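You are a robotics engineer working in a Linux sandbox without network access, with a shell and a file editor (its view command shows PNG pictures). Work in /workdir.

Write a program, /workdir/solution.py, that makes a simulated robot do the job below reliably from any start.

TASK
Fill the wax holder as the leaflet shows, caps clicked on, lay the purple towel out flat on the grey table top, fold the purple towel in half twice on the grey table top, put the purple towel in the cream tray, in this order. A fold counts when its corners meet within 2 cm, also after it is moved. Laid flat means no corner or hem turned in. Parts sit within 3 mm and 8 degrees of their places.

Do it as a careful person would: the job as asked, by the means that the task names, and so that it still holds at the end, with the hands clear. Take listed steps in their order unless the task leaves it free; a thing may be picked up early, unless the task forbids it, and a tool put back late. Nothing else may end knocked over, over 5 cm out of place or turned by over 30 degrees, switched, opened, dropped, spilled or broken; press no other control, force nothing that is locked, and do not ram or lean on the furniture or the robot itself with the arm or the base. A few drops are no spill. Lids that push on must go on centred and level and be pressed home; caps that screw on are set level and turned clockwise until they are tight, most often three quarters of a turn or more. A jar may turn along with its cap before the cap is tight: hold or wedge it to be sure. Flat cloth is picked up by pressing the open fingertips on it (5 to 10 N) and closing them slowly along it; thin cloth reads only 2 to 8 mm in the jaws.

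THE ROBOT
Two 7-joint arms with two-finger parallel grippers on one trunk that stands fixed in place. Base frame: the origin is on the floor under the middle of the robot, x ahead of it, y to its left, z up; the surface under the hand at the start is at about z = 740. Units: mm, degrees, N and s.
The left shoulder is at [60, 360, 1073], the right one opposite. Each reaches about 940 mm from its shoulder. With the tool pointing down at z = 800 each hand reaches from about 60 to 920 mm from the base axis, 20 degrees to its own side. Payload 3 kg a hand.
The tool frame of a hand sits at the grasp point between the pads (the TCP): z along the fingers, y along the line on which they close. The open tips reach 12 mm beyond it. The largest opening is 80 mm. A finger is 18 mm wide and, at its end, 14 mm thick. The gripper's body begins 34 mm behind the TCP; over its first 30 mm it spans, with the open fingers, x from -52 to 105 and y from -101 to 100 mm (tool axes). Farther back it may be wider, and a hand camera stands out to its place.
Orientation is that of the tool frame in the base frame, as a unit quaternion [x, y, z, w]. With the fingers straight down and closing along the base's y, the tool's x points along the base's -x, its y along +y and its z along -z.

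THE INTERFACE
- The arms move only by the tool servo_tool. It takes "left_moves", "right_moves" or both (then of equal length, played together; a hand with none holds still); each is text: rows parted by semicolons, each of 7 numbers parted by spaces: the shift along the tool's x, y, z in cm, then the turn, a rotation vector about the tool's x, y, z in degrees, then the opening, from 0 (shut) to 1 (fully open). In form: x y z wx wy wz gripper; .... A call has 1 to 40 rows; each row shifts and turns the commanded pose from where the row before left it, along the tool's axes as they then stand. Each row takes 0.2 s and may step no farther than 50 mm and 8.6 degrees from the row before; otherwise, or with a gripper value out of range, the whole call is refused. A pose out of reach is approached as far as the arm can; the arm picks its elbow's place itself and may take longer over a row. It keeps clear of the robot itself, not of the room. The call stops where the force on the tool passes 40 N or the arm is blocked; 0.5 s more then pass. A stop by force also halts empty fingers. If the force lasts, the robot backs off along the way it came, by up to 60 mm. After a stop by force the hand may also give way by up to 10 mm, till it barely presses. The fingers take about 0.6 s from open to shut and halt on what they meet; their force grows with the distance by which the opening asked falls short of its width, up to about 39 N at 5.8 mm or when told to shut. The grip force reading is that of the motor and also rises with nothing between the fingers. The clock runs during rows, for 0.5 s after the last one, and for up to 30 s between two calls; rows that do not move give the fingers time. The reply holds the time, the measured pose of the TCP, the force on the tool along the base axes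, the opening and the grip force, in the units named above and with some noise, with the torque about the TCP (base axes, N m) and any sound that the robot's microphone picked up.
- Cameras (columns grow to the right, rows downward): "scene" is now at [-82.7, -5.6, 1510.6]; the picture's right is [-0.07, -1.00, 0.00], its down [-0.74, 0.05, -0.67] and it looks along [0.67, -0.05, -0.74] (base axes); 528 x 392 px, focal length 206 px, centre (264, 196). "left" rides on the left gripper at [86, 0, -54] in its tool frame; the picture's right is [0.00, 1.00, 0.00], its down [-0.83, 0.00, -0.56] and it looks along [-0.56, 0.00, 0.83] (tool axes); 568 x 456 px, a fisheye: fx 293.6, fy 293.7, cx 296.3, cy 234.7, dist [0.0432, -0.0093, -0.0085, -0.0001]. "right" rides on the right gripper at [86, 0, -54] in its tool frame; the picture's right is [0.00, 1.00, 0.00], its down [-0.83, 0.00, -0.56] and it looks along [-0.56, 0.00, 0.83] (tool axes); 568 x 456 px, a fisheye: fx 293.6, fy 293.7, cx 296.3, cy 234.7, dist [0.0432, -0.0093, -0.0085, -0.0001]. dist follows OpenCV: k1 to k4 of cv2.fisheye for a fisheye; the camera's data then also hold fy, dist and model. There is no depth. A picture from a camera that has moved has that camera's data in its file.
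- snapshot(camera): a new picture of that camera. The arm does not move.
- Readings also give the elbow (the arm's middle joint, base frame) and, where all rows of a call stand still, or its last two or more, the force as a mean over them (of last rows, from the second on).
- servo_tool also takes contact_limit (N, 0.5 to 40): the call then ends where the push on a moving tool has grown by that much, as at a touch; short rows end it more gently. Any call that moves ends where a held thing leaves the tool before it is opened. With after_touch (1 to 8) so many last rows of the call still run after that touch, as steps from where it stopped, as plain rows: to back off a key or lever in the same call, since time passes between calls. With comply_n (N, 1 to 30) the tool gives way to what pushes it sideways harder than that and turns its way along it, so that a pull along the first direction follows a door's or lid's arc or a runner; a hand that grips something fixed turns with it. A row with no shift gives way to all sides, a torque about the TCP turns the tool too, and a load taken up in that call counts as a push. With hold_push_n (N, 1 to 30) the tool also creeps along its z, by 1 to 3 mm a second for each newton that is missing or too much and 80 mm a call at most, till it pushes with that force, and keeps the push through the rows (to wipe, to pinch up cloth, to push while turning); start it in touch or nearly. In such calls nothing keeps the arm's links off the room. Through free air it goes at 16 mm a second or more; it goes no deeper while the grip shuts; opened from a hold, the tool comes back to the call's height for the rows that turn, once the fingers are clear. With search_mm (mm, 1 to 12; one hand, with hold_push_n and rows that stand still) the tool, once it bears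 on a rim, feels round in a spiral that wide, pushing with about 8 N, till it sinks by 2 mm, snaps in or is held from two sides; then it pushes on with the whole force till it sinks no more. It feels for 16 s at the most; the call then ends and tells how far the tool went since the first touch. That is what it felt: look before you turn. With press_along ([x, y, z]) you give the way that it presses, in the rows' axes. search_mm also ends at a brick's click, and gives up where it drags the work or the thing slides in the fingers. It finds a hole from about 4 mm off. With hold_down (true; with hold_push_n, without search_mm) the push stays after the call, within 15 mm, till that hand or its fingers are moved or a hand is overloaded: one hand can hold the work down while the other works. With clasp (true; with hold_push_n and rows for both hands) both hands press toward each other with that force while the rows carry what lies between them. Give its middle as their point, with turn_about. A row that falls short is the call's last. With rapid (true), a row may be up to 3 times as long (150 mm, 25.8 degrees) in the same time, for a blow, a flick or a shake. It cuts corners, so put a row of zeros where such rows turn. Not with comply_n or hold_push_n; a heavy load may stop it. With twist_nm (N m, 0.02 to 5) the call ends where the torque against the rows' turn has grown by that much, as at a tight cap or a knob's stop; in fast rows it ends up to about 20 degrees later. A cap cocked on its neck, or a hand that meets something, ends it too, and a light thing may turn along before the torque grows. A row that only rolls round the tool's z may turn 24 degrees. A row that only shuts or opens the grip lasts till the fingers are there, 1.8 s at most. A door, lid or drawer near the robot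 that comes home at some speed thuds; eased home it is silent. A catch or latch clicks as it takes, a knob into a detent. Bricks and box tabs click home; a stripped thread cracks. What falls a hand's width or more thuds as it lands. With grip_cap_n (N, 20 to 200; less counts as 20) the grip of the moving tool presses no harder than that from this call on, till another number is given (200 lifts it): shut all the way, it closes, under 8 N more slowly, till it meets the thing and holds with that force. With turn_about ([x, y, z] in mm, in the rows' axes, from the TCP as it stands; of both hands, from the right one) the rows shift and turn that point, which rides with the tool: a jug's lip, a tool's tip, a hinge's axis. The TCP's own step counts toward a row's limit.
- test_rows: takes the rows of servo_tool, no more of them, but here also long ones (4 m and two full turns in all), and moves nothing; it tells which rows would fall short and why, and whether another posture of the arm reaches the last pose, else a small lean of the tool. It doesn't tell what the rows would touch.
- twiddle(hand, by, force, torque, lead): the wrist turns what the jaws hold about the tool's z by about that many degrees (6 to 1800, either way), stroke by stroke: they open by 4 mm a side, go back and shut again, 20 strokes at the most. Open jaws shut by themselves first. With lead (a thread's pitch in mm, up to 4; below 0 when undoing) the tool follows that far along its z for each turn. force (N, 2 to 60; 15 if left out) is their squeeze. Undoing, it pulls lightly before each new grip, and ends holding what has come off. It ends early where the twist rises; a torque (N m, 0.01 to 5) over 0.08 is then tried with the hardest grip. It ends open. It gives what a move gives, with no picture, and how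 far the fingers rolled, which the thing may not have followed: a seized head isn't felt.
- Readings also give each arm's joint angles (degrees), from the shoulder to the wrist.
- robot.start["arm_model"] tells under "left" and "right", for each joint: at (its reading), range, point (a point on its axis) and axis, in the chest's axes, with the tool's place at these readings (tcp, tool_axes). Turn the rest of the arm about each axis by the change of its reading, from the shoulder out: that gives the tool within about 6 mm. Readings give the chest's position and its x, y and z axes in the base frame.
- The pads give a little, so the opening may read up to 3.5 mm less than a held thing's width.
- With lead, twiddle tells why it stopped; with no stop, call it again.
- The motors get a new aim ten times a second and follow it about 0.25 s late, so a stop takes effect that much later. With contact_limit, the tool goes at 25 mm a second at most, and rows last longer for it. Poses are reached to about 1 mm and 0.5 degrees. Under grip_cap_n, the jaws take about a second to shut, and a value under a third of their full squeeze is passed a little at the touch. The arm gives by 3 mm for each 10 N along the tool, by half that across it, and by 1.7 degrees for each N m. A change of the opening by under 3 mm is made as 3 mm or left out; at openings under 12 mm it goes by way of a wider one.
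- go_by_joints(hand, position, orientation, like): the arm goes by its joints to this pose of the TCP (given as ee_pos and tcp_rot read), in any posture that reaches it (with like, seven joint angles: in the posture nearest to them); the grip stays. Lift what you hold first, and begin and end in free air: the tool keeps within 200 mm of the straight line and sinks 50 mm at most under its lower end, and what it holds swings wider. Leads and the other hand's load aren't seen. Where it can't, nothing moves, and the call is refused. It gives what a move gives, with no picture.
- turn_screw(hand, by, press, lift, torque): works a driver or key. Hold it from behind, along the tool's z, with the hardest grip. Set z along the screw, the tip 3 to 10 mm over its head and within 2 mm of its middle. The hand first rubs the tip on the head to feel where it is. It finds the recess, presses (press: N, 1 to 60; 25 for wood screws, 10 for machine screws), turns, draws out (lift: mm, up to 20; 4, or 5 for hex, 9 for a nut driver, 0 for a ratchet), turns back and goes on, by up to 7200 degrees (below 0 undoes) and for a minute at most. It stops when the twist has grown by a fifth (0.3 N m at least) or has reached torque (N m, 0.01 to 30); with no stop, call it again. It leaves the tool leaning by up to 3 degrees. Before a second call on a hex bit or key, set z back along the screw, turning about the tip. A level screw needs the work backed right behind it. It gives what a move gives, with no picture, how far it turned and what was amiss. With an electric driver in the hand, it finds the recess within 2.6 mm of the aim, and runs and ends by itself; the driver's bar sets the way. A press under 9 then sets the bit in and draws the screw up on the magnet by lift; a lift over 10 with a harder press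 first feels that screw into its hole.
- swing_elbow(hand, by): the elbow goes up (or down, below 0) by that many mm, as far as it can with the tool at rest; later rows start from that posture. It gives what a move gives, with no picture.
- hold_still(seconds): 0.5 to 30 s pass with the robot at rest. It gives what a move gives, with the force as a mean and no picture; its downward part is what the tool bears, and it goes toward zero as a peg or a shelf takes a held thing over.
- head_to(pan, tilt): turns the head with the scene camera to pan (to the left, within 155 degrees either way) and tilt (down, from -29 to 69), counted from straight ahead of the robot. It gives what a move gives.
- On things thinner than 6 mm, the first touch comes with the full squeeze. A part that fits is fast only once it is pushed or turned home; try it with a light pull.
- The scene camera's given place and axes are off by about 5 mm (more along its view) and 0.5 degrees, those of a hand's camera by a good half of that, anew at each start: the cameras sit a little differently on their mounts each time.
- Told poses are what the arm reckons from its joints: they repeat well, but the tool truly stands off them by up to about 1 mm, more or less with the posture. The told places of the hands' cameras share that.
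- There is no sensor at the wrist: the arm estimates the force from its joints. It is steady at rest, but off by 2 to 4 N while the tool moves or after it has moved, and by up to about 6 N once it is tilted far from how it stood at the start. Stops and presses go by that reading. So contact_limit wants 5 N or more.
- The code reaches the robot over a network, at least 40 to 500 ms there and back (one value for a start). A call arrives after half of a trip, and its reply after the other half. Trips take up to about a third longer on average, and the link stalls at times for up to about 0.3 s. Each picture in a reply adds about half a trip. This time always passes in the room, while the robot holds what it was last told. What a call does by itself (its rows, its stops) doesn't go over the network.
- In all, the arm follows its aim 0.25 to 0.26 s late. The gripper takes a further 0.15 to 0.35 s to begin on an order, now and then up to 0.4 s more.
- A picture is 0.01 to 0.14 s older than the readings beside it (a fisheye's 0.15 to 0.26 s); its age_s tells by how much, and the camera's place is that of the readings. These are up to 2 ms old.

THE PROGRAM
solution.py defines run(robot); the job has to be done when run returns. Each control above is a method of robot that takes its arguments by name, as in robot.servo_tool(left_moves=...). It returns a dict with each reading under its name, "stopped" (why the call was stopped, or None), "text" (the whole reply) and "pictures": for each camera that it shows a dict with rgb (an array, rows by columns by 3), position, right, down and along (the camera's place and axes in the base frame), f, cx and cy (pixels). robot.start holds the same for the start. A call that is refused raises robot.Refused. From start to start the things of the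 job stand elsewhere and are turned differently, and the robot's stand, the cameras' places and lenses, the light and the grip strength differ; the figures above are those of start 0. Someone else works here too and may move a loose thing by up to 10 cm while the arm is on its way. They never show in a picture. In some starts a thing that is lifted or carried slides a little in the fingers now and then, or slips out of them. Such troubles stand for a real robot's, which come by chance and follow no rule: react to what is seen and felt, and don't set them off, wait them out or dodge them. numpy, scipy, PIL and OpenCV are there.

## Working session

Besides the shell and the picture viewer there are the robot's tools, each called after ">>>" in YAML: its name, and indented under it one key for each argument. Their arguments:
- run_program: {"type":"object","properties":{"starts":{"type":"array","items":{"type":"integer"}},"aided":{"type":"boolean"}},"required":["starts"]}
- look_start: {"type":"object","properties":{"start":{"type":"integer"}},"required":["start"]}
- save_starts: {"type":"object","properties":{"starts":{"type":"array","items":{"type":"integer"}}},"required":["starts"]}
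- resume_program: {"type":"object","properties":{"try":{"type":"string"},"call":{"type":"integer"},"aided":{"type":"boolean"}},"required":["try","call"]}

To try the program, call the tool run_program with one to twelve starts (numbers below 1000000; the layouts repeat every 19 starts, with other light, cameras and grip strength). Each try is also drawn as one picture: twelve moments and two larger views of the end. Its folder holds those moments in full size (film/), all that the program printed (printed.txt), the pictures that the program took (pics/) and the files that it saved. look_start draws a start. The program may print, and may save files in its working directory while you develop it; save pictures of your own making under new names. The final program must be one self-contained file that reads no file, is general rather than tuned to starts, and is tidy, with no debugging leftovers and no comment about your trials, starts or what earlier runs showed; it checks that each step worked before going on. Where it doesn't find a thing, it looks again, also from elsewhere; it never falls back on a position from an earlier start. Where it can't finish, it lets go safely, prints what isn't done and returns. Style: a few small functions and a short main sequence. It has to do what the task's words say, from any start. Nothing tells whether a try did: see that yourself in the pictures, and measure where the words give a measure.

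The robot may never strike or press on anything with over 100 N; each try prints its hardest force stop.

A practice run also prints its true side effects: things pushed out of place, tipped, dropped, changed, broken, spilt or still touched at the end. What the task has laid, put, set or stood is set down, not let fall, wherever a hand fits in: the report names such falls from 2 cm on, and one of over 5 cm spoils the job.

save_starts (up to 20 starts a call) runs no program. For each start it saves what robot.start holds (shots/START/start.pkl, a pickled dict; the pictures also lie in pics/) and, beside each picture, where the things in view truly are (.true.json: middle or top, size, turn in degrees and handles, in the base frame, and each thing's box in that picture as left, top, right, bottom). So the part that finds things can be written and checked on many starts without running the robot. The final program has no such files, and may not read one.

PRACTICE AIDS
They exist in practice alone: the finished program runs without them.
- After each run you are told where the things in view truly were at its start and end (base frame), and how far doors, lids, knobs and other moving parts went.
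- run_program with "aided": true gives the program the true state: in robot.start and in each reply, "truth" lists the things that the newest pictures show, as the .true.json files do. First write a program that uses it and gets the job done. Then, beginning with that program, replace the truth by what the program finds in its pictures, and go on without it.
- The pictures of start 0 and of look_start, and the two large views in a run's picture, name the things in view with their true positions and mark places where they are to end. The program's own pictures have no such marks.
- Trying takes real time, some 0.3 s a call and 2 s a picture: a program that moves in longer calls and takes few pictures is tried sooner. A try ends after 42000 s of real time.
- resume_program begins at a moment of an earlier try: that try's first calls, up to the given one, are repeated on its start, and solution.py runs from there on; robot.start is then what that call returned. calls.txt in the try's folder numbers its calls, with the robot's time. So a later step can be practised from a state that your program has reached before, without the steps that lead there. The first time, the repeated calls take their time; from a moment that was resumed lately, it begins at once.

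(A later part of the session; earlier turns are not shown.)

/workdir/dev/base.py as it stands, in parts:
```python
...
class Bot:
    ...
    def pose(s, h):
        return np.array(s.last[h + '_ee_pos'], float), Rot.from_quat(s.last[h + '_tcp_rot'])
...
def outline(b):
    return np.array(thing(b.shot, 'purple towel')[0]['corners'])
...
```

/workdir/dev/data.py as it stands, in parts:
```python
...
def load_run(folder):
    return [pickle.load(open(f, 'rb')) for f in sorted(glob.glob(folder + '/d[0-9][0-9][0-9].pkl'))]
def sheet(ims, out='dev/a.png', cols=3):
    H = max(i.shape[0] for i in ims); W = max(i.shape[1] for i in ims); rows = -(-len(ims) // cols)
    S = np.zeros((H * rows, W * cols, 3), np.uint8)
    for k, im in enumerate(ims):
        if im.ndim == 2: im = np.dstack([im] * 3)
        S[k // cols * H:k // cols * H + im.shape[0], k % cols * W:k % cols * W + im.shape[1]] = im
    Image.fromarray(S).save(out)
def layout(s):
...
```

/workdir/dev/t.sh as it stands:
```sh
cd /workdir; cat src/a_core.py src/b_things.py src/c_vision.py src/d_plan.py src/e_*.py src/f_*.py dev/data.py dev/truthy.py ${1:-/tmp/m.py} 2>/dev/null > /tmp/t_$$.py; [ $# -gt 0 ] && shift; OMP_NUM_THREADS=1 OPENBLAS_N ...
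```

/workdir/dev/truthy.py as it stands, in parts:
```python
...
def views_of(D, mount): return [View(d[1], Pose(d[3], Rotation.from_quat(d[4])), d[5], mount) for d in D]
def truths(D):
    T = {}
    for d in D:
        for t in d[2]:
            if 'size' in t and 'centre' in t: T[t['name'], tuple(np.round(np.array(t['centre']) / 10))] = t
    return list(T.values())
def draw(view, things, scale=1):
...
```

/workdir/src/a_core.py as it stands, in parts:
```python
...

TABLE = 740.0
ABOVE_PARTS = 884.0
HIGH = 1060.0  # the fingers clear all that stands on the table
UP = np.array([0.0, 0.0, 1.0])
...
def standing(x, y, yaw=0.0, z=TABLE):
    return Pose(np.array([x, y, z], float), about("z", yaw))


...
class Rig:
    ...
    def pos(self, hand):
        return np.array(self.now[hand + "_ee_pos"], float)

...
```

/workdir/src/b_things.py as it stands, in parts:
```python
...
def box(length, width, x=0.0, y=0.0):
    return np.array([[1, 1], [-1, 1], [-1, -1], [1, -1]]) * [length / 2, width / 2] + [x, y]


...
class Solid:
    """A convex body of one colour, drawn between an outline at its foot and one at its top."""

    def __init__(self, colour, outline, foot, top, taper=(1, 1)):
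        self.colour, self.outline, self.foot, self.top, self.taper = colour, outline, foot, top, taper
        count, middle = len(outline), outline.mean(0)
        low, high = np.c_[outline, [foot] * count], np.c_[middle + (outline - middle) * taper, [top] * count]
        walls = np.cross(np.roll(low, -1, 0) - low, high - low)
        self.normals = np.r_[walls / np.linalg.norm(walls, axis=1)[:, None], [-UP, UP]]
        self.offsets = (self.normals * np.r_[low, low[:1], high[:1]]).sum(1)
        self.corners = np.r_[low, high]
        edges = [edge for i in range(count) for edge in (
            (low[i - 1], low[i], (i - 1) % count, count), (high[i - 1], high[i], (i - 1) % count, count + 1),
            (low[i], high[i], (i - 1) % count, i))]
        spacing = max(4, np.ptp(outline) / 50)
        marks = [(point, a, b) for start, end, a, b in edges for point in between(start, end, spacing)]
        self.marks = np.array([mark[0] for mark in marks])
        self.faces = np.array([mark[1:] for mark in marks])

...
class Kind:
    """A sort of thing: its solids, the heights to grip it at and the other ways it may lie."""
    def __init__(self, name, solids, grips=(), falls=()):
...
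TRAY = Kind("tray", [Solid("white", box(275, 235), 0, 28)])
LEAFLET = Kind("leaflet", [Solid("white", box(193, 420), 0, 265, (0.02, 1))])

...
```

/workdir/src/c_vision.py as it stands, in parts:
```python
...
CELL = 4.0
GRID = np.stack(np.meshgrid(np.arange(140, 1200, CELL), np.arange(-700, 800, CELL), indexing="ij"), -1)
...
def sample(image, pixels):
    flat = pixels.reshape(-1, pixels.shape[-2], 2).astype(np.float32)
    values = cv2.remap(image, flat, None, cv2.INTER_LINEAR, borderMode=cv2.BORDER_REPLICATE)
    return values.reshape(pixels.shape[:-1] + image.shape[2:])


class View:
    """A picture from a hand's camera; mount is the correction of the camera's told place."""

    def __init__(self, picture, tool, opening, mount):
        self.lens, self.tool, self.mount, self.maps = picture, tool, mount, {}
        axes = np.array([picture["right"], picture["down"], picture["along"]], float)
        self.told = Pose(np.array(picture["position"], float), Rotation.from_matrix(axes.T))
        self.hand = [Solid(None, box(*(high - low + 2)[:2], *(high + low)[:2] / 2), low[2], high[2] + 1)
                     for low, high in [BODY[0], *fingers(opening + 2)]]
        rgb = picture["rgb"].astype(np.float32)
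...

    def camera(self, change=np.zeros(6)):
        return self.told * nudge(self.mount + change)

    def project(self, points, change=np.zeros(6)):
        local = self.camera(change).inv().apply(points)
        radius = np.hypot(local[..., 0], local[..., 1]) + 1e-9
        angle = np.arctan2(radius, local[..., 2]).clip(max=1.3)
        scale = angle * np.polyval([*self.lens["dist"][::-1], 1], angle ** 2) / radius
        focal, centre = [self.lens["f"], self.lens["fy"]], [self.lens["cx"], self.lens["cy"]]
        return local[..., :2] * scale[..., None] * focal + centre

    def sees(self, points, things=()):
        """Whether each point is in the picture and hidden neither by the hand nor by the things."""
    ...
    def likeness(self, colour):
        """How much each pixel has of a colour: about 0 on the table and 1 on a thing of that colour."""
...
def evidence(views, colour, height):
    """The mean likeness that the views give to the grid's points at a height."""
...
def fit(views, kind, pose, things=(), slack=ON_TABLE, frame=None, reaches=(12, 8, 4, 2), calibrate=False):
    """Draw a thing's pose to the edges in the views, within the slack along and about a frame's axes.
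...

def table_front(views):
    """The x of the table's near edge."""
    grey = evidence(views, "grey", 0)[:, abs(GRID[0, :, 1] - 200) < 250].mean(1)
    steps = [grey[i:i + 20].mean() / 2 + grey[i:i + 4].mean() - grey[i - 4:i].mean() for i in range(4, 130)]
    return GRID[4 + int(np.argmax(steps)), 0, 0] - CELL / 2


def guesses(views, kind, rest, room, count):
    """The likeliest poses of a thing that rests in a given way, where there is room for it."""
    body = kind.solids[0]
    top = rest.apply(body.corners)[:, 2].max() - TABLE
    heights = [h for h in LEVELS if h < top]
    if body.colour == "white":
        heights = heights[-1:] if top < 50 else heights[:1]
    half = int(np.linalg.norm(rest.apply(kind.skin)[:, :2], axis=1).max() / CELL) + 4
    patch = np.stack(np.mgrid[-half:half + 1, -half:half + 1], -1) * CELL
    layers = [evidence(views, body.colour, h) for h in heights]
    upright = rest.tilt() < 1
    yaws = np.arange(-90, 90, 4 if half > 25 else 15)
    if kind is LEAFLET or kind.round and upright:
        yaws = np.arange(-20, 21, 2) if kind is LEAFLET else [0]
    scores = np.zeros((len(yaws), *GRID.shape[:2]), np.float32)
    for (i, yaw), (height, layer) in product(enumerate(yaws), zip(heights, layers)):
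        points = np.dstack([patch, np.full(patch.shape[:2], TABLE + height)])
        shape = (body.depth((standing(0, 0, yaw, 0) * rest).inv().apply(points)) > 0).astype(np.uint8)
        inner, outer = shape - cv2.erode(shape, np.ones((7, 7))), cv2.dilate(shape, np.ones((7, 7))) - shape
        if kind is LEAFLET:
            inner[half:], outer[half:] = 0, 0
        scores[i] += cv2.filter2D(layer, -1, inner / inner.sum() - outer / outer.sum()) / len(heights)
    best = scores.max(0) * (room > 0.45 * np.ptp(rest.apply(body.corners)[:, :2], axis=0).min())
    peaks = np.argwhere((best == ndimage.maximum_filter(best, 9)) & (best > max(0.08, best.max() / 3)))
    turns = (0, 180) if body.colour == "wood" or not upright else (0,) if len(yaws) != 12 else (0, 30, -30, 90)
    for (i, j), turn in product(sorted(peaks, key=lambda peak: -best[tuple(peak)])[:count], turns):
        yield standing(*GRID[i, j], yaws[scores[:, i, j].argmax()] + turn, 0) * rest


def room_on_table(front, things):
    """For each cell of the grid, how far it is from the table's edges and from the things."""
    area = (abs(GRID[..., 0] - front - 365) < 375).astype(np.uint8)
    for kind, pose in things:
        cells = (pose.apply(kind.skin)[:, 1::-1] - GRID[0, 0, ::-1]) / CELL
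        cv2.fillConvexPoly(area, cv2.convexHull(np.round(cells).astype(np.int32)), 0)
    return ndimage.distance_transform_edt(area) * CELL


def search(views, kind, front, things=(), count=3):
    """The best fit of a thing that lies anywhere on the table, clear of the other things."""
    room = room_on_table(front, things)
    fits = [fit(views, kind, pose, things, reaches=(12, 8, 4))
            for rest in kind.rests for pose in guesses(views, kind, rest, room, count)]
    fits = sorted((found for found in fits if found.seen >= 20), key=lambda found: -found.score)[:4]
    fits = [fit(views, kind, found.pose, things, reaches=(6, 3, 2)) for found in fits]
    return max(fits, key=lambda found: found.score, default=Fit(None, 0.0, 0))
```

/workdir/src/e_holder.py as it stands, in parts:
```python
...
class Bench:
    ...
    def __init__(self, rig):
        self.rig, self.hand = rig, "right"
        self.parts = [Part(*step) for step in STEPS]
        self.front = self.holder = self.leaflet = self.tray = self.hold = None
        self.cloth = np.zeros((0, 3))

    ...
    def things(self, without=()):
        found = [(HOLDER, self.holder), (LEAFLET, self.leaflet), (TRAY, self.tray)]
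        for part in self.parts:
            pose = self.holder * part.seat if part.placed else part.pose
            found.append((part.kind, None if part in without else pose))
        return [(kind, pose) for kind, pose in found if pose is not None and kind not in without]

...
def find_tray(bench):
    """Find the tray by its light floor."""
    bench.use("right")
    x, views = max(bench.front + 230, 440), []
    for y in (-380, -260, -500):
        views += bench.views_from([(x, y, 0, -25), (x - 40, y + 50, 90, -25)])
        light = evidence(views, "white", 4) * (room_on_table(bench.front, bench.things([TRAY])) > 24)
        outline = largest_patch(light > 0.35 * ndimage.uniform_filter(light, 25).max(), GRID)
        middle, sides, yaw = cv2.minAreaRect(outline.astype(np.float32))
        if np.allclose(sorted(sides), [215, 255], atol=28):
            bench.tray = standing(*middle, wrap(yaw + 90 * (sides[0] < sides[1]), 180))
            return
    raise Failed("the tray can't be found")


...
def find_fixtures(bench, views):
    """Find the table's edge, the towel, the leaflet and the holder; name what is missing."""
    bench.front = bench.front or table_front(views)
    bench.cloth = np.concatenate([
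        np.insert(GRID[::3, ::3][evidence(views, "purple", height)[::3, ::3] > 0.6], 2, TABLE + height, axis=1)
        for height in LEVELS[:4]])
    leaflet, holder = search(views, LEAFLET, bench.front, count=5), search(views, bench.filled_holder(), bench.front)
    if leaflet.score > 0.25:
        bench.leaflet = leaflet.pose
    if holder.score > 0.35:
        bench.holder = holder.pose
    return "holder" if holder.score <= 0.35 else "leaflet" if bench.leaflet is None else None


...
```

View /workdir/dev/a.png

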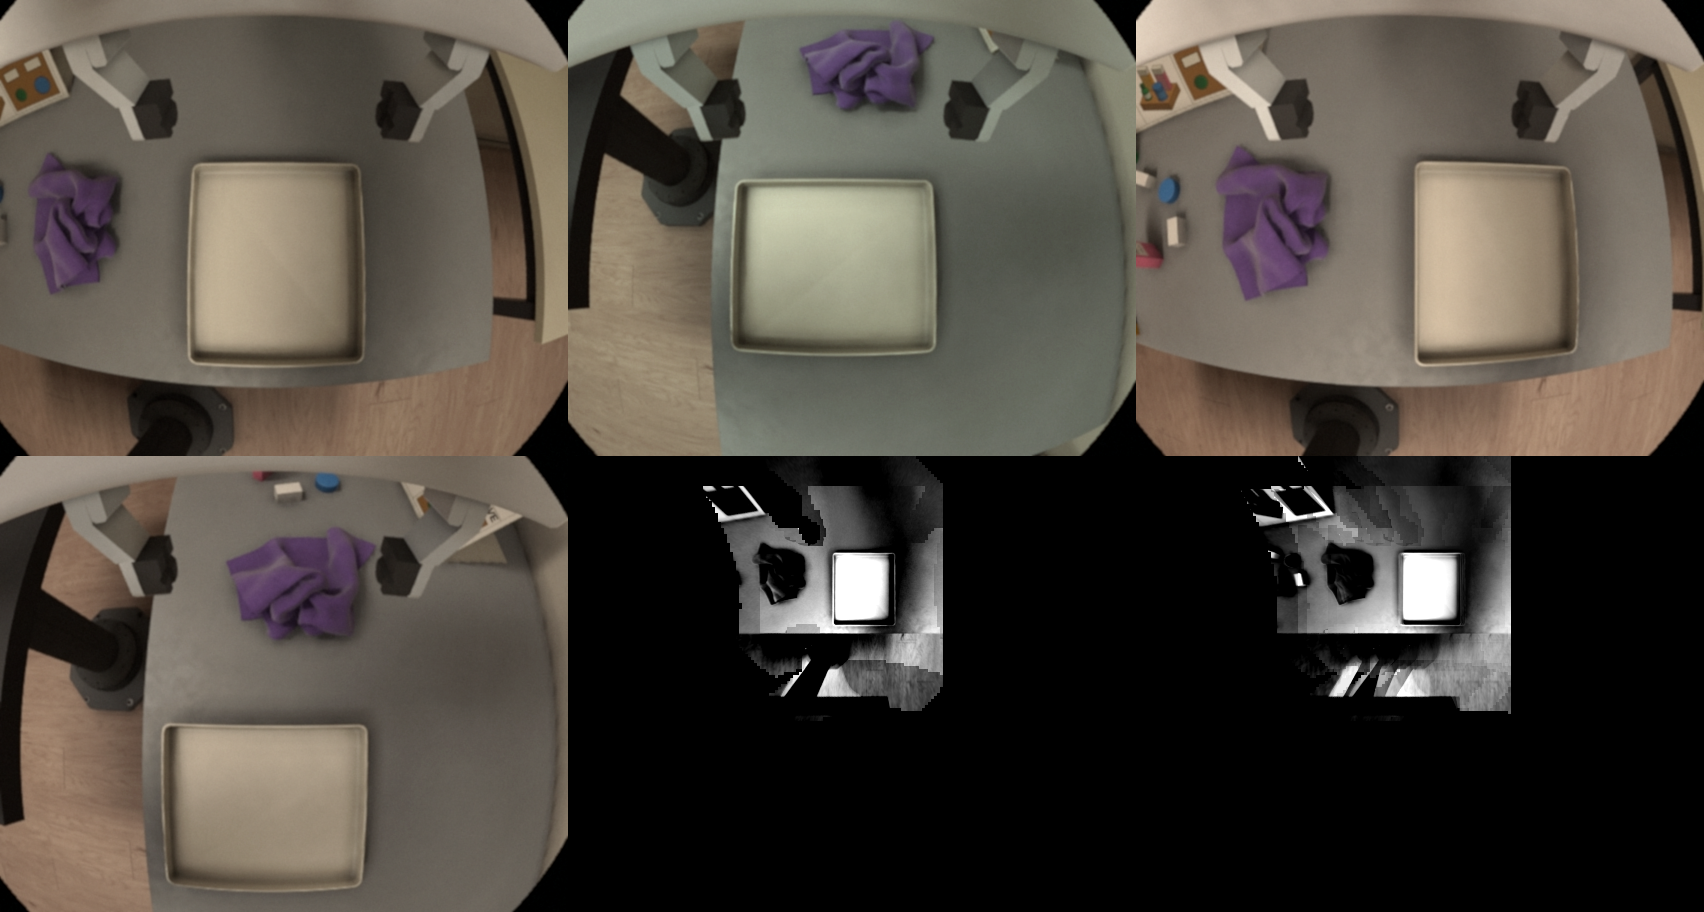

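```bash
cd /workdir && cat > /tmp/m.py <<'E'
def old(soft):
    grey = soft[(np.ptp(soft, axis=2) < 0.14 * soft.max(2)) & (soft.max(2) > 45)]
    return np.median(grey / grey.mean(1, keepdims=True), axis=0), np.median(grey)
def new(soft):
    px = soft[::3, ::3].reshape(-1, 3); px = px[px.max(1) > 45]
    hues = px / px.mean(1, keepdims=True)
    cast = np.median(hues, axis=0)
    for _ in range(3):
        grey = np.ptp(hues / cast, axis=1) < 0.12
        cast = np.median(hues[grey], axis=0)
    return cast, np.median(px[grey])
for run in sorted(glob.glob('runs/03[3-6]*')):
    D = load_run(run); E = []
    for d in D[:24]:
        v = views_of([d], d[6])[0]
        soft = cv2.GaussianBlur(d[1]['rgb'].astype(np.float32), (0, 0), 0.9)
        s = int(run.split('start')[1]) % 19
        tr = [t for t in layout(s) if t['name']=='cream tray']
        if not tr: continue
        fx, ty = tr[0]['centre'][0]-170, tr[0]['centre'][1]+335
        pts = np.array([[x,y,740.] for x in np.arange(fx+20,fx+700,20) for y in np.arange(ty-660,ty+660,20)])
        pts = pts[v.sees(pts)]
        if len(pts)<30: continue
        c = sample(soft, v.project(pts)[None])[0]
        ref = np.median(c/c.mean(1,keepdims=True),0); lv=np.median(c)
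        (a,la),(b,lb) = old(soft), new(soft)
        E.append([np.ptp(a/ref), np.ptp(b/ref), la/lv, lb/lv, np.ptp(ref)])
    if E: E=np.array(E); print(run, 'cast err old %.3f new %.3f  level old %.2f-%.2f new %.2f-%.2f  ref %.2f'%(E[:,0].max(),E[:,1].max(),E[:,2].min(),E[:,2].max(),E[:,3].min(),E[:,3].max(),E[:,4].max()))
E
sh dev/t.sh
```

```text
runs/033_start100 cast err old 0.049 new 0.038  level old 1.00-1.17 new 1.00-1.14  ref 0.17
runs/034_start114 cast err old 0.055 new 0.058  level old 1.00-1.09 new 0.99-1.09  ref 0.05
runs/034_start118 cast err old 0.015 new 0.014  level old 0.95-1.21 new 0.95-1.21  ref 0.05
runs/034_start120 cast err old 0.049 new 0.050  level old 0.93-1.14 new 0.94-1.18  ref 0.13
runs/035_start120 cast err old 0.020 new 0.048  level old 0.99-1.13 new 1.01-1.17  ref 0.09
runs/035_start131 cast err old 0.013 new 0.025  level old 0.97-1.14 new 0.95-1.20  ref 0.14
runs/036_start133 cast err old 0.065 new 0.064  level old 0.90-1.09 new 0.90-1.09  ref 0.10
runs/036_start134 cast err old 0.054 new 0.213  level old 0.72-1.39 new 0.75-1.40  ref 0.06
runs/036_start136 cast err old 0.082 new 0.079  level old 0.97-1.10 new 0.98-1.11  ref 0.17
runs/036_start137 cast err old 0.031 new 0.022  level old 0.97-1.18 new 1.00-1.17  ref 0.15
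runs/036_start139 cast err old 0.049 new 0.054  level old 0.82-1.43 new 0.82-1.44  ref 0.06
runs/036_start140 cast err old 0.265 new 0.029  level old 0.68-1.12 new 0.86-1.10  ref 0.26
runs/036_start141 cast err old 0.043 new 0.035  level old 0.96-1.21 new 0.96-1.21  ref 0.15
runs/036_start143 cast err old 0.063 new 0.093  level old 0.95-1.23 new 0.95-1.26  ref 0.16
runs/036_start145 cast err old 0.040 new 0.040  level old 0.95-1.09 new 0.95-1.09  ref 0.08
runs/036_start147 cast err old 0.081 new 0.085  level old 0.84-1.24 new 0.90-1.28  ref 0.13
```

```bash
cd /workdir && python3 - <<'E'
s=open('/tmp/m.py').read()
a=s.index('def new'); b=s.index('for run in')
s=s[:a]+'''def new(soft):
    hues = soft / (soft.mean(2, keepdims=True) + 1e-3)
    cast = np.median(hues[-14:, 150:-150], axis=(0, 1))
    for _ in range(2):
        grey = (np.ptp(hues / cast, axis=2) < 0.14) & (soft.max(2) > 45)
        cast = np.median(hues[grey], axis=0)
    return cast, np.median(soft[grey])
'''+s[b:]
open('/tmp/m.py','w').write(s)
E
sh dev/t.sh
```

```text
runs/033_start100 cast err old 0.049 new 0.224  level old 1.00-1.17 new 1.00-1.14  ref 0.17
runs/034_start114 cast err old 0.055 new 0.153  level old 1.00-1.09 new 1.00-1.10  ref 0.05
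runs/034_start118 cast err old 0.015 new 0.130  level old 0.95-1.21 new 0.98-1.21  ref 0.05
runs/034_start120 cast err old 0.049 new 0.051  level old 0.93-1.14 new 0.95-1.18  ref 0.13
runs/035_start120 cast err old 0.020 new 0.048  level old 0.99-1.13 new 1.01-1.17  ref 0.09
runs/035_start131 cast err old 0.013 new 0.026  level old 0.97-1.14 new 0.95-1.20  ref 0.14
runs/036_start133 cast err old 0.065 new 0.240  level old 0.90-1.09 new 0.90-1.17  ref 0.10
runs/036_start134 cast err old 0.054 new 0.208  level old 0.72-1.39 new 0.77-1.39  ref 0.06
runs/036_start136 cast err old 0.082 new 0.239  level old 0.97-1.10 new 0.98-1.17  ref 0.17
runs/036_start137 cast err old 0.031 new 0.232  level old 0.97-1.18 new 1.00-1.22  ref 0.15
runs/036_start139 cast err old 0.049 new 0.565  level old 0.82-1.43 new 0.81-1.44  ref 0.06
runs/036_start140 cast err old 0.265 new 0.257  level old 0.68-1.12 new 0.97-1.10  ref 0.26
runs/036_start141 cast err old 0.043 new 0.035  level old 0.96-1.21 new 0.96-1.21  ref 0.15
runs/036_start143 cast err old 0.063 new 0.255  level old 0.95-1.23 new 0.95-1.30  ref 0.16
runs/036_start145 cast err old 0.040 new 0.040  level old 0.95-1.09 new 0.95-1.09  ref 0.08
runs/036_start147 cast err old 0.081 new 0.085  level old 0.84-1.24 new 0.90-1.28  ref 0.13
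```

```bash
cd /workdir && python3 - <<'E'
s=open('/tmp/m.py').read()
a=s.index('def new'); b=s.index('for run in')
s=s[:a]+'''def new(soft):
    pixels, cast = soft[::3, ::3][soft[::3, ::3].max(2) > 45], 1
    hues = pixels / pixels.mean(1, keepdims=True)
    for tolerance in (0.24, 0.18, 0.14):
        spread = np.ptp(hues / cast, axis=1)
        grey = spread < max(tolerance, np.percentile(spread, 20))
        cast = np.median(hues[grey], axis=0)
    return cast, np.median(pixels[grey])
'''+s[b:]
open('/tmp/m.py','w').write(s)
E
sh dev/t.sh
```

```text
runs/033_start100 cast err old 0.049 new 0.036  level old 1.00-1.17 new 1.00-1.14  ref 0.17
runs/034_start114 cast err old 0.055 new 0.057  level old 1.00-1.09 new 1.00-1.09  ref 0.05
runs/034_start118 cast err old 0.015 new 0.013  level old 0.95-1.21 new 0.95-1.21  ref 0.05
runs/034_start120 cast err old 0.049 new 0.051  level old 0.93-1.14 new 0.95-1.18  ref 0.13
runs/035_start120 cast err old 0.020 new 0.049  level old 0.99-1.13 new 1.01-1.17  ref 0.09
runs/035_start131 cast err old 0.013 new 0.026  level old 0.97-1.14 new 0.95-1.20  ref 0.14
runs/036_start133 cast err old 0.065 new 0.063  level old 0.90-1.09 new 0.90-1.09  ref 0.10
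runs/036_start134 cast err old 0.054 new 0.049  level old 0.72-1.39 new 0.73-1.39  ref 0.06
runs/036_start136 cast err old 0.082 new 0.079  level old 0.97-1.10 new 0.98-1.11  ref 0.17
runs/036_start137 cast err old 0.031 new 0.021  level old 0.97-1.18 new 1.00-1.17  ref 0.15
runs/036_start139 cast err old 0.049 new 0.047  level old 0.82-1.43 new 0.81-1.44  ref 0.06
runs/036_start140 cast err old 0.265 new 0.030  level old 0.68-1.12 new 0.86-1.10  ref 0.26
runs/036_start141 cast err old 0.043 new 0.035  level old 0.96-1.21 new 0.96-1.21  ref 0.15
runs/036_start143 cast err old 0.063 new 0.079  level old 0.95-1.23 new 0.95-1.25  ref 0.16
runs/036_start145 cast err old 0.040 new 0.040  level old 0.95-1.09 new 0.95-1.09  ref 0.08
runs/036_start147 cast err old 0.081 new 0.085  level old 0.84-1.24 new 0.90-1.28  ref 0.13
```

```bash
cd /workdir && python3 - <<'E'
s=open('src/c_vision.py').read()
old=s[s.index("        grey = soft[(np.ptp"):s.index("    def camera(self")]
s=s.replace(old,"""        cast, self.level = light_of(soft)
        self.rgb, self.soft = rgb / cast, soft / cast

""")
s=s.replace('''class View:
''','''def light_of(rgb):
    """The colour cast of a picture and the brightness of what is grey in it."""
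    pixels, cast = rgb[::3, ::3][rgb[::3, ::3].max(2) > 45], 1
    hues = pixels / pixels.mean(1, keepdims=True)
    for tolerance in (0.24, 0.18, 0.14):
        spread = np.ptp(hues / cast, axis=1)
        grey = spread < max(tolerance, np.percentile(spread, 20))
        cast = np.median(hues[grey], axis=0)
    return cast, np.median(pixels[grey])


class View:
''')
open('src/c_vision.py','w').write(s)
E
cat > /tmp/m.py <<'E'
ims=[]
for run in sorted(glob.glob('runs/036*')):
    D = load_run(run)[:4]; V = views_of(D, np.zeros(6))
    s = int(run.split('start')[1]) % 19
    g = evidence(V,'grey',0)
    ims.append(cv2.resize((g*255).astype(np.uint8)[::-1,::-1],None,fx=1.1,fy=1.1))
    f = table_front(V); lf = search(V, LEAFLET, f, count=5)
    T=[t for t in layout(s) if t['name'] in('waxing leaflet','cream tray')]
    print(run, f, np.round(lf.pose.pos), '%.2f'%lf.score, [(t['centre'],t['yaw']) for t in T])
sheet(ims, cols=4)
E
sh dev/t.sh
```

```text
runs/036_start133 386.0 [934.  91. 740.] 0.55 [([565.0, -385.0, 754.0], -90.0), ([933.0, 91.0, 873.0], -82.0)]
runs/036_start134 486.0 [1084.   79.  740.] 0.76 [([665.0, -335.0, 754.0], -90.0)]
runs/036_start136 434.0 [997. 109. 740.] 0.65 [([615.0, -335.0, 754.0], -90.0)]
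runs/036_start137 434.0 [1038.  -14.  740.] 0.52 [([615.0, -435.0, 754.0], -90.0)]
runs/036_start139 290.0 [863. 174. 740.] 0.46 [([859.0, 170.0, 873.0], -88.0), ([465.0, -285.0, 754.0], -90.0)]
runs/036_start140 486.0 [1031.  236.  740.] 0.47 [([665.0, -385.0, 754.0], -90.0)]
runs/036_start141 486.0 [1095.   72.  740.] 0.42 [([665.0, -385.0, 754.0], -90.0)]
runs/036_start143 378.0 [956.   7. 740.] 0.30 [([565.0, -435.0, 754.0], -90.0)]
runs/036_start145 286.0 [807. -83. 740.] 0.55 [([808.0, 13.0, 873.0], -91.0), ([465.0, -385.0, 754.0], -90.0)]
runs/036_start147 434.0 [1034.  130.  740.] 0.60 [([615.0, -335.0, 754.0], -90.0)]
```

View /workdir/dev/a.png

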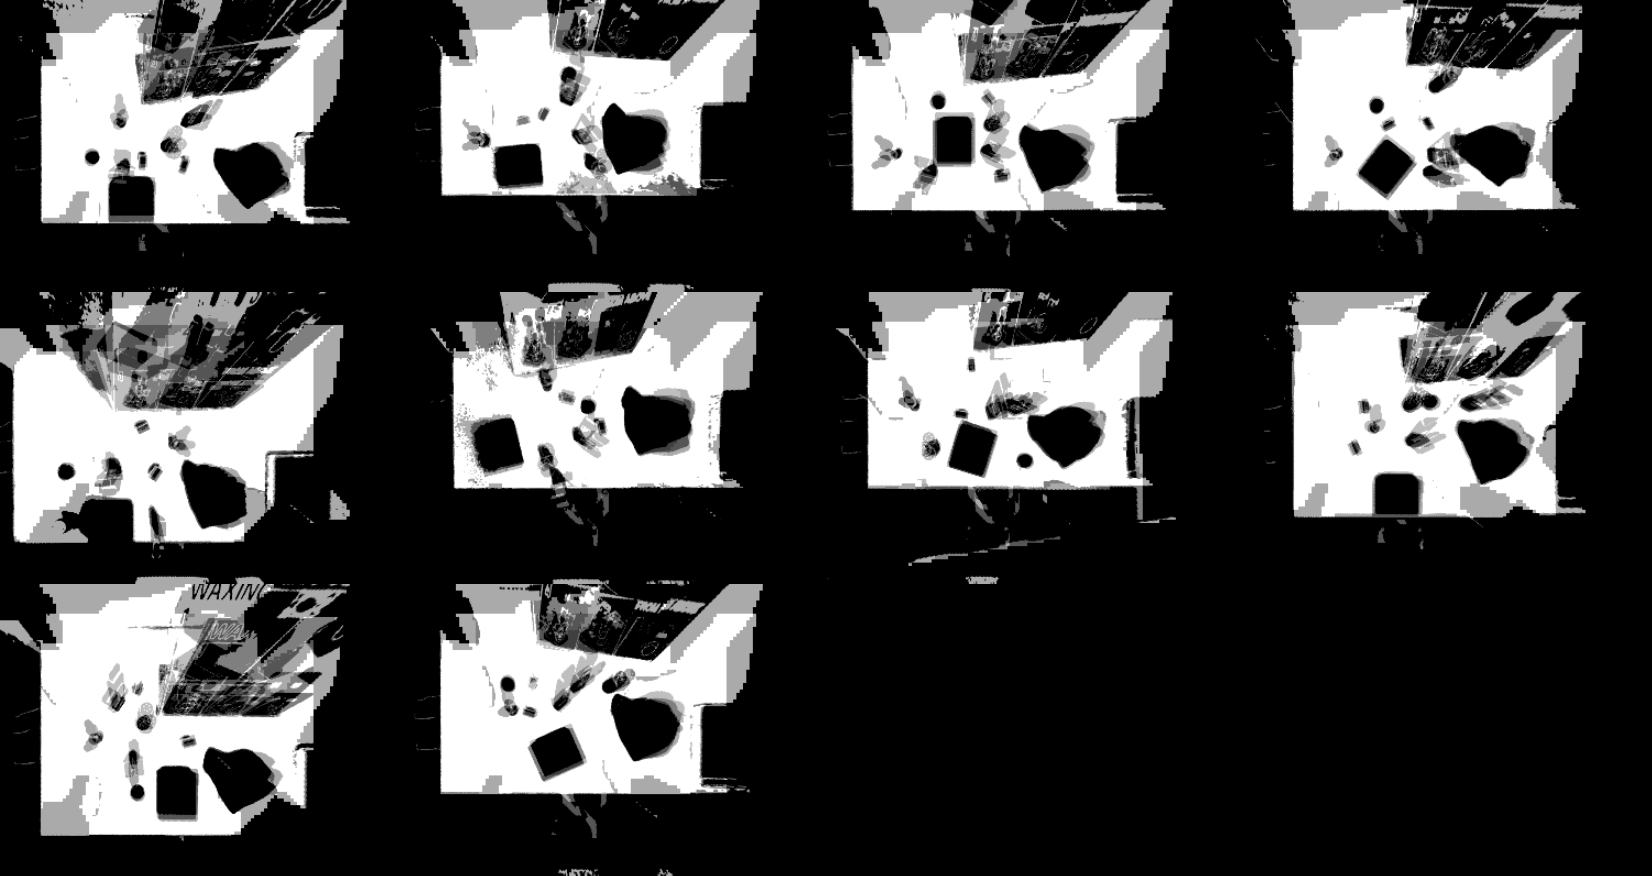

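```bash
cd /workdir && cat > /tmp/m.py <<'E'
D = load_run('runs/036_start145')[:4]; V = views_of(D, np.zeros(6))
f = table_front(V); room = room_on_table(f, [])
for p in guesses(V, LEAFLET, LEAFLET.rests[0], room, 5):
    r = fit(V, LEAFLET, p, reaches=(12,8,4)); r = fit(V, LEAFLET, r.pose, reaches=(6,3,2)); print(np.round(p.pos), np.round(r.pose.pos), r.score, r.seen)
p = standing(808,13,-1); r = fit(V, LEAFLET, p, reaches=(6,3,2)); print(np.round(r.pose.pos), r.score, r.seen)
sheet([draw(v,[(LEAFLET,r.pose)]) for v in V]+[(v.likeness('white').clip(0,1)*255).astype(np.uint8)[::-1,::-1] for v in V[2:]])
E
sh dev/t.sh
```

```text
[804.   4. 740.] [809.  19. 740.] 0.5245932390952911 387
[804.  96. 740.] [810.  99. 740.] 0.32229054480248776 438
[ 496. -504.  740.] [ 505. -525.  740.] 0.20082745733822102 19
[ 800. -116.  740.] [807. -83. 740.] 0.5457929758295715 285
[804. -60. 740.] [807. -78. 740.] 0.5309102294712758 289
[809.  18. 740.] 0.5322930166844257 386
```

View /workdir/dev/a.png

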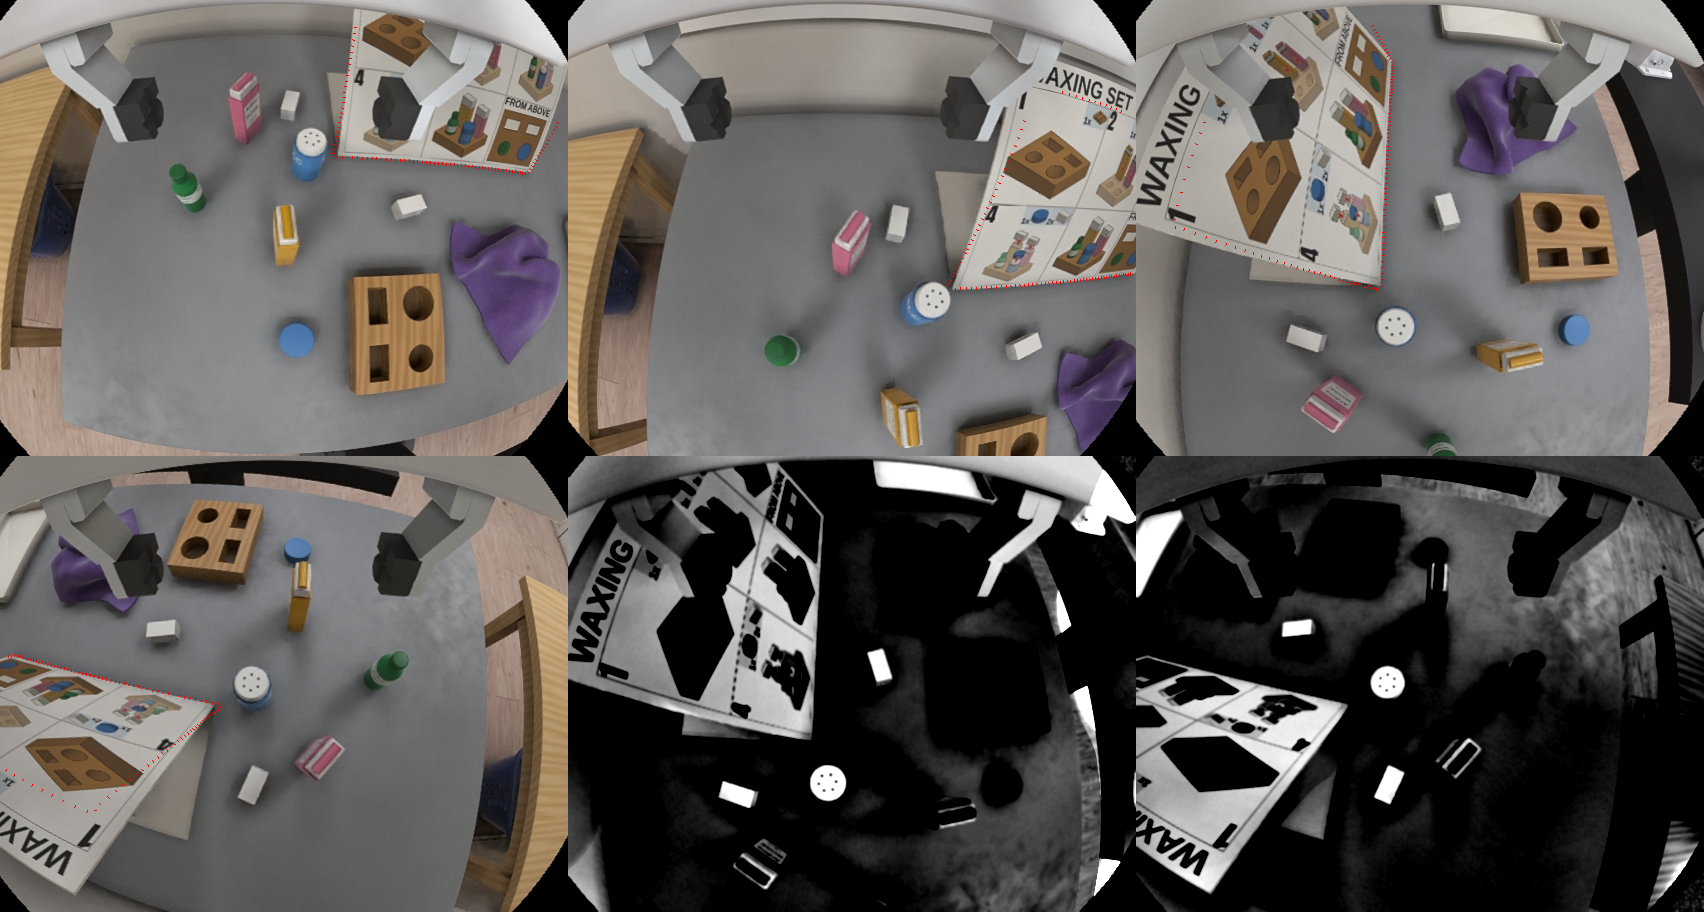

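```bash
cd /workdir && python3 - <<'E'
s=open('src/b_things.py').read()
s=s.replace("def __init__(self, colour, outline, foot, top, taper=(1, 1)):","def __init__(self, colour, outline, foot, top, taper=(1, 1), lean=0):")
s=s.replace("""        count, middle = len(outline), outline.mean(0)
        low, high = np.c_[outline, [foot] * count], np.c_[middle + (outline - middle) * taper, [top] * count]
""","""        count, middle = len(outline), outline.mean(0)
        low = np.c_[outline, [foot] * count]
        high = np.c_[middle + (outline - middle) * taper + [lean, 0], [top] * count]
""")
open('src/b_things.py','w').write(s)
E
cat > /tmp/m.py <<'E'
VV=[]
for run,p in (('036_start145',(808,13,-1)),('036_start139',(859,170,2)),('036_start133',(933,91,8))):
    D = load_run('runs/'+run)[:6]; VV.append((views_of(D[:4], D[-1][6]), standing(*p)))
for lean in (40,60,80,94):
  for w in (410,420):
    K = Kind("leaflet", [Solid("white", box(193, w), 0, 265, (0.02, 1), lean)])
    print(lean, w, [(np.round((r:=fit(V,K,p,reaches=(8,4,2))).pose.pos-p.pos).tolist()[:2], round(r.score,2)) for V,p in VV])
K = Kind("leaflet", [Solid("white", box(193, 420), 0, 265, (0.02, 1), 94)])
V,p=VV[0]
sheet([draw(v,[(K,p)]) for v in V],cols=2)
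E
sh dev/t.sh
```

```text
40 410 [([1.0, 8.0], np.float64(0.61)), ([3.0, 8.0], np.float64(0.44)), ([0.0, 4.0], np.float64(0.63))]
40 420 [([1.0, 3.0], np.float64(0.66)), ([4.0, 4.0], np.float64(0.57)), ([1.0, -1.0], np.float64(0.66))]
60 410 [([1.0, 4.0], np.float64(0.59)), ([4.0, 9.0], np.float64(0.53)), ([-0.0, 4.0], np.float64(0.64))]
60 420 [([1.0, -1.0], np.float64(0.63)), ([3.0, 4.0], np.float64(0.5)), ([0.0, -1.0], np.float64(0.7))]
80 410 [([1.0, 4.0], np.float64(0.6)), ([4.0, 9.0], np.float64(0.51)), ([0.0, 4.0], np.float64(0.57))]
80 420 [([1.0, -1.0], np.float64(0.62)), ([4.0, 4.0], np.float64(0.5)), ([1.0, -2.0], np.float64(0.58))]
94 410 [([1.0, 2.0], np.float64(0.6)), ([4.0, 9.0], np.float64(0.51)), ([0.0, 4.0], np.float64(0.55))]
94 420 [([1.0, -3.0], np.float64(0.6)), ([4.0, 4.0], np.float64(0.5)), ([1.0, -2.0], np.float64(0.55))]
```

View /workdir/dev/a.png

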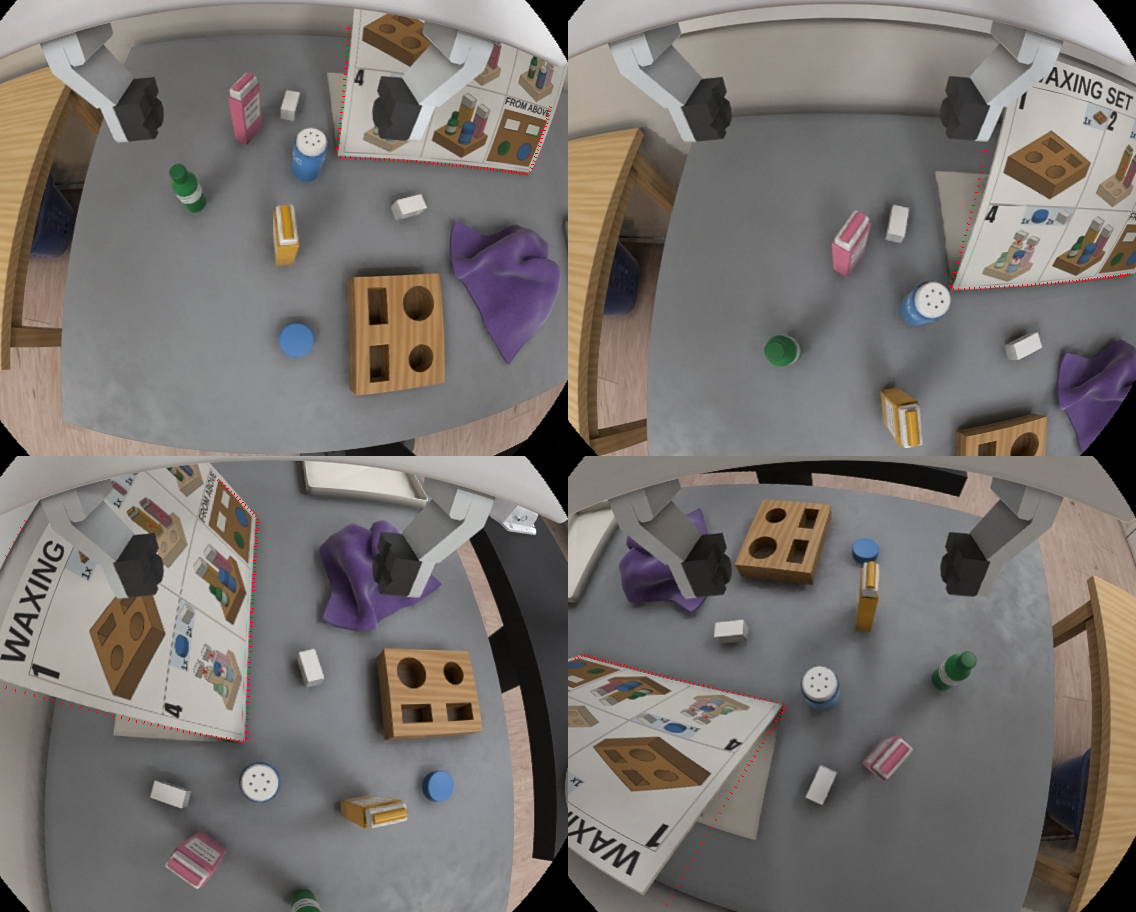

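```bash
cd /workdir && python3 - <<'E'
s=open('src/b_things.py').read()
s=s.replace('box(193, 420), 0, 265, (0.02, 1))','box(193, 420), 0, 265, (0.02, 1), 54)')
open('src/b_things.py','w').write(s)
s=open('src/c_vision.py').read()
a=s.index('def table_front'); b=s.index('def guesses')
s=s[:a]+'''def table_corner(views):
    """The x of the table's near edge and the y of its left edge."""
    def first_step(grey):
        steps = [grey[i:i + 20].mean() / 2 + grey[i:i + 4].mean() - grey[i - 4:i].mean() for i in range(4, 130)]
        return 4 + int(np.argmax(steps))

    grey = evidence(views, "grey", 0)
    row = first_step(grey[:, abs(GRID[0, :, 1] - 200) < 250].mean(1))
    return GRID[row, -1 - first_step(grey[row + 10:row + 80, ::-1].mean(0))] + [-CELL / 2, CELL / 2]


'''+s[b:]
s=s.replace('''def room_on_table(front, things):
    """For each cell of the grid, how far it is from the table's edges and from the things."""
    area = (abs(GRID[..., 0] - front - 365) < 375).astype(np.uint8)
''','''def room_on_table(corner, things):
    """For each cell of the grid, how far it is from the table's edges and from the things."""
    area = (abs(GRID - corner - TABLE_SIZE * [0.5, -0.5]) < TABLE_SIZE / 2 + 10).all(2).astype(np.uint8)
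''')
s=s.replace("def search(views, kind, front,","def search(views, kind, corner,").replace("room_on_table(front, things)","room_on_table(corner, things)")
open('src/c_vision.py','w').write(s)
s=open('src/a_core.py').read()
s=s.replace("TABLE = 740.0\n","TABLE = 740.0\nTABLE_SIZE = np.array([730.0, 1380.0])\n")
open('src/a_core.py','w').write(s)
s=open('src/e_holder.py').read()
s=s.replace("self.front = self.holder","self.corner = self.holder").replace("max(bench.front + 230","max(bench.corner[0] + 230")
s=s.replace("    bench.front = bench.front or table_front(views)\n","    if bench.corner is None:\n        bench.corner = table_corner(views)\n").replace("bench.front","bench.corner")
open('src/e_holder.py','w').write(s)
E
cat > /tmp/m.py <<'E'
for run in sorted(glob.glob('runs/03[2-6]*')):
    D = load_run(run)[:4]; V = views_of(D, np.zeros(6))
    s = int(run.split('start')[1]) % 19
    c = table_corner(V); lf = search(V, LEAFLET, c, count=5)
    T={t['name']:t for t in truths(D)+layout(s) if t['name'] in('waxing leaflet','cream tray')}
    tr=T.get('cream tray'); tl=T.get('waxing leaflet')
    print(run, c, tr and c-np.array(tr['centre'][:2])-[-170,335+690], np.round(lf.pose.pos), '%.2f'%lf.score, tl and np.round(lf.pose.pos[:2]-tl['centre'][:2]))
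E
sh dev/t.sh
```

```text
Traceback (most recent call last):
  File "/tmp/t_3714.py", line 1149, in <module>
    c = table_corner(V); lf = search(V, LEAFLET, c, count=5)
  File "/tmp/t_3714.py", line 529, in table_corner
    row = first_step(grey[:, abs(GRID[0, :, 1] - 200) < 250].mean(1))
                     ~~~~^^^^^^^^^^^^^^^^^^^^^^^^^^^^^^^^^^^
IndexError: invalid index to scalar variable.
```

```bash
cd /workdir && sed -i 's/D = load_run(run)\[:4\]; V/D = load_run(run)[:4]\n    if not D: continue\n    V/' /tmp/m.py && sh dev/t.sh
```

```text
runs/033_start100 [334. 550.] [-11.  10.] [908. -24. 740.] 0.71 [ 1. -2.]
runs/034_start114 [386. 650.] [-9. 10.] [934.  93. 740.] 0.78 [1. 2.]
runs/034_start116 [194. 646.] [-1.  6.] [790.  77. 740.] 0.60 [1. 2.]
runs/034_start118 [434. 598.] [-11.   8.] [1034.  -18.  740.] 0.69 None
runs/034_start120 [290. 750.] [-5. 10.] [860. 173. 740.] 0.63 [1. 3.]
runs/035_start116 [194. 646.] [-1.  6.] [790.  77. 740.] 0.61 [1. 2.]
runs/035_start120 [290. 746.] [-5.  6.] [860. 173. 740.] 0.62 [1. 3.]
runs/035_start131 [286. 746.] [-9.  6.] [891. 146. 740.] 0.57 [ 1. -2.]
runs/036_start133 [386. 646.] [-9.  6.] [934.  90. 740.] 0.71 [ 1. -1.]
runs/036_start134 [486. 694.] [-9.  4.] [1083.   78.  740.] 0.88 None
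runs/036_start136 [434. 702.] [-11.  12.] [998. 104. 740.] 0.66 [ 3. -2.]
runs/036_start137 [434. 602.] [-11.  12.] [1037.  -17.  740.] 0.50 None
runs/036_start139 [290. 750.] [-5. 10.] [862. 173. 740.] 0.54 [3. 3.]
runs/036_start140 [486. 650.] [-9. 10.] [1030.  236.  740.] 0.46 [5. 5.]
runs/036_start141 [486. 646.] [-9.  6.] [1095.   66.  740.] 0.50 None
runs/036_start143 [378. 598.] [-17.   8.] [955.   4. 740.] 0.36 [-5.  4.]
runs/036_start145 [286. 650.] [-9. 10.] [809.  13. 740.] 0.70 [ 1. -0.]
runs/036_start147 [434. 698.] [-11.   8.] [1033.  130.  740.] 0.67 [ 1. -2.]
```

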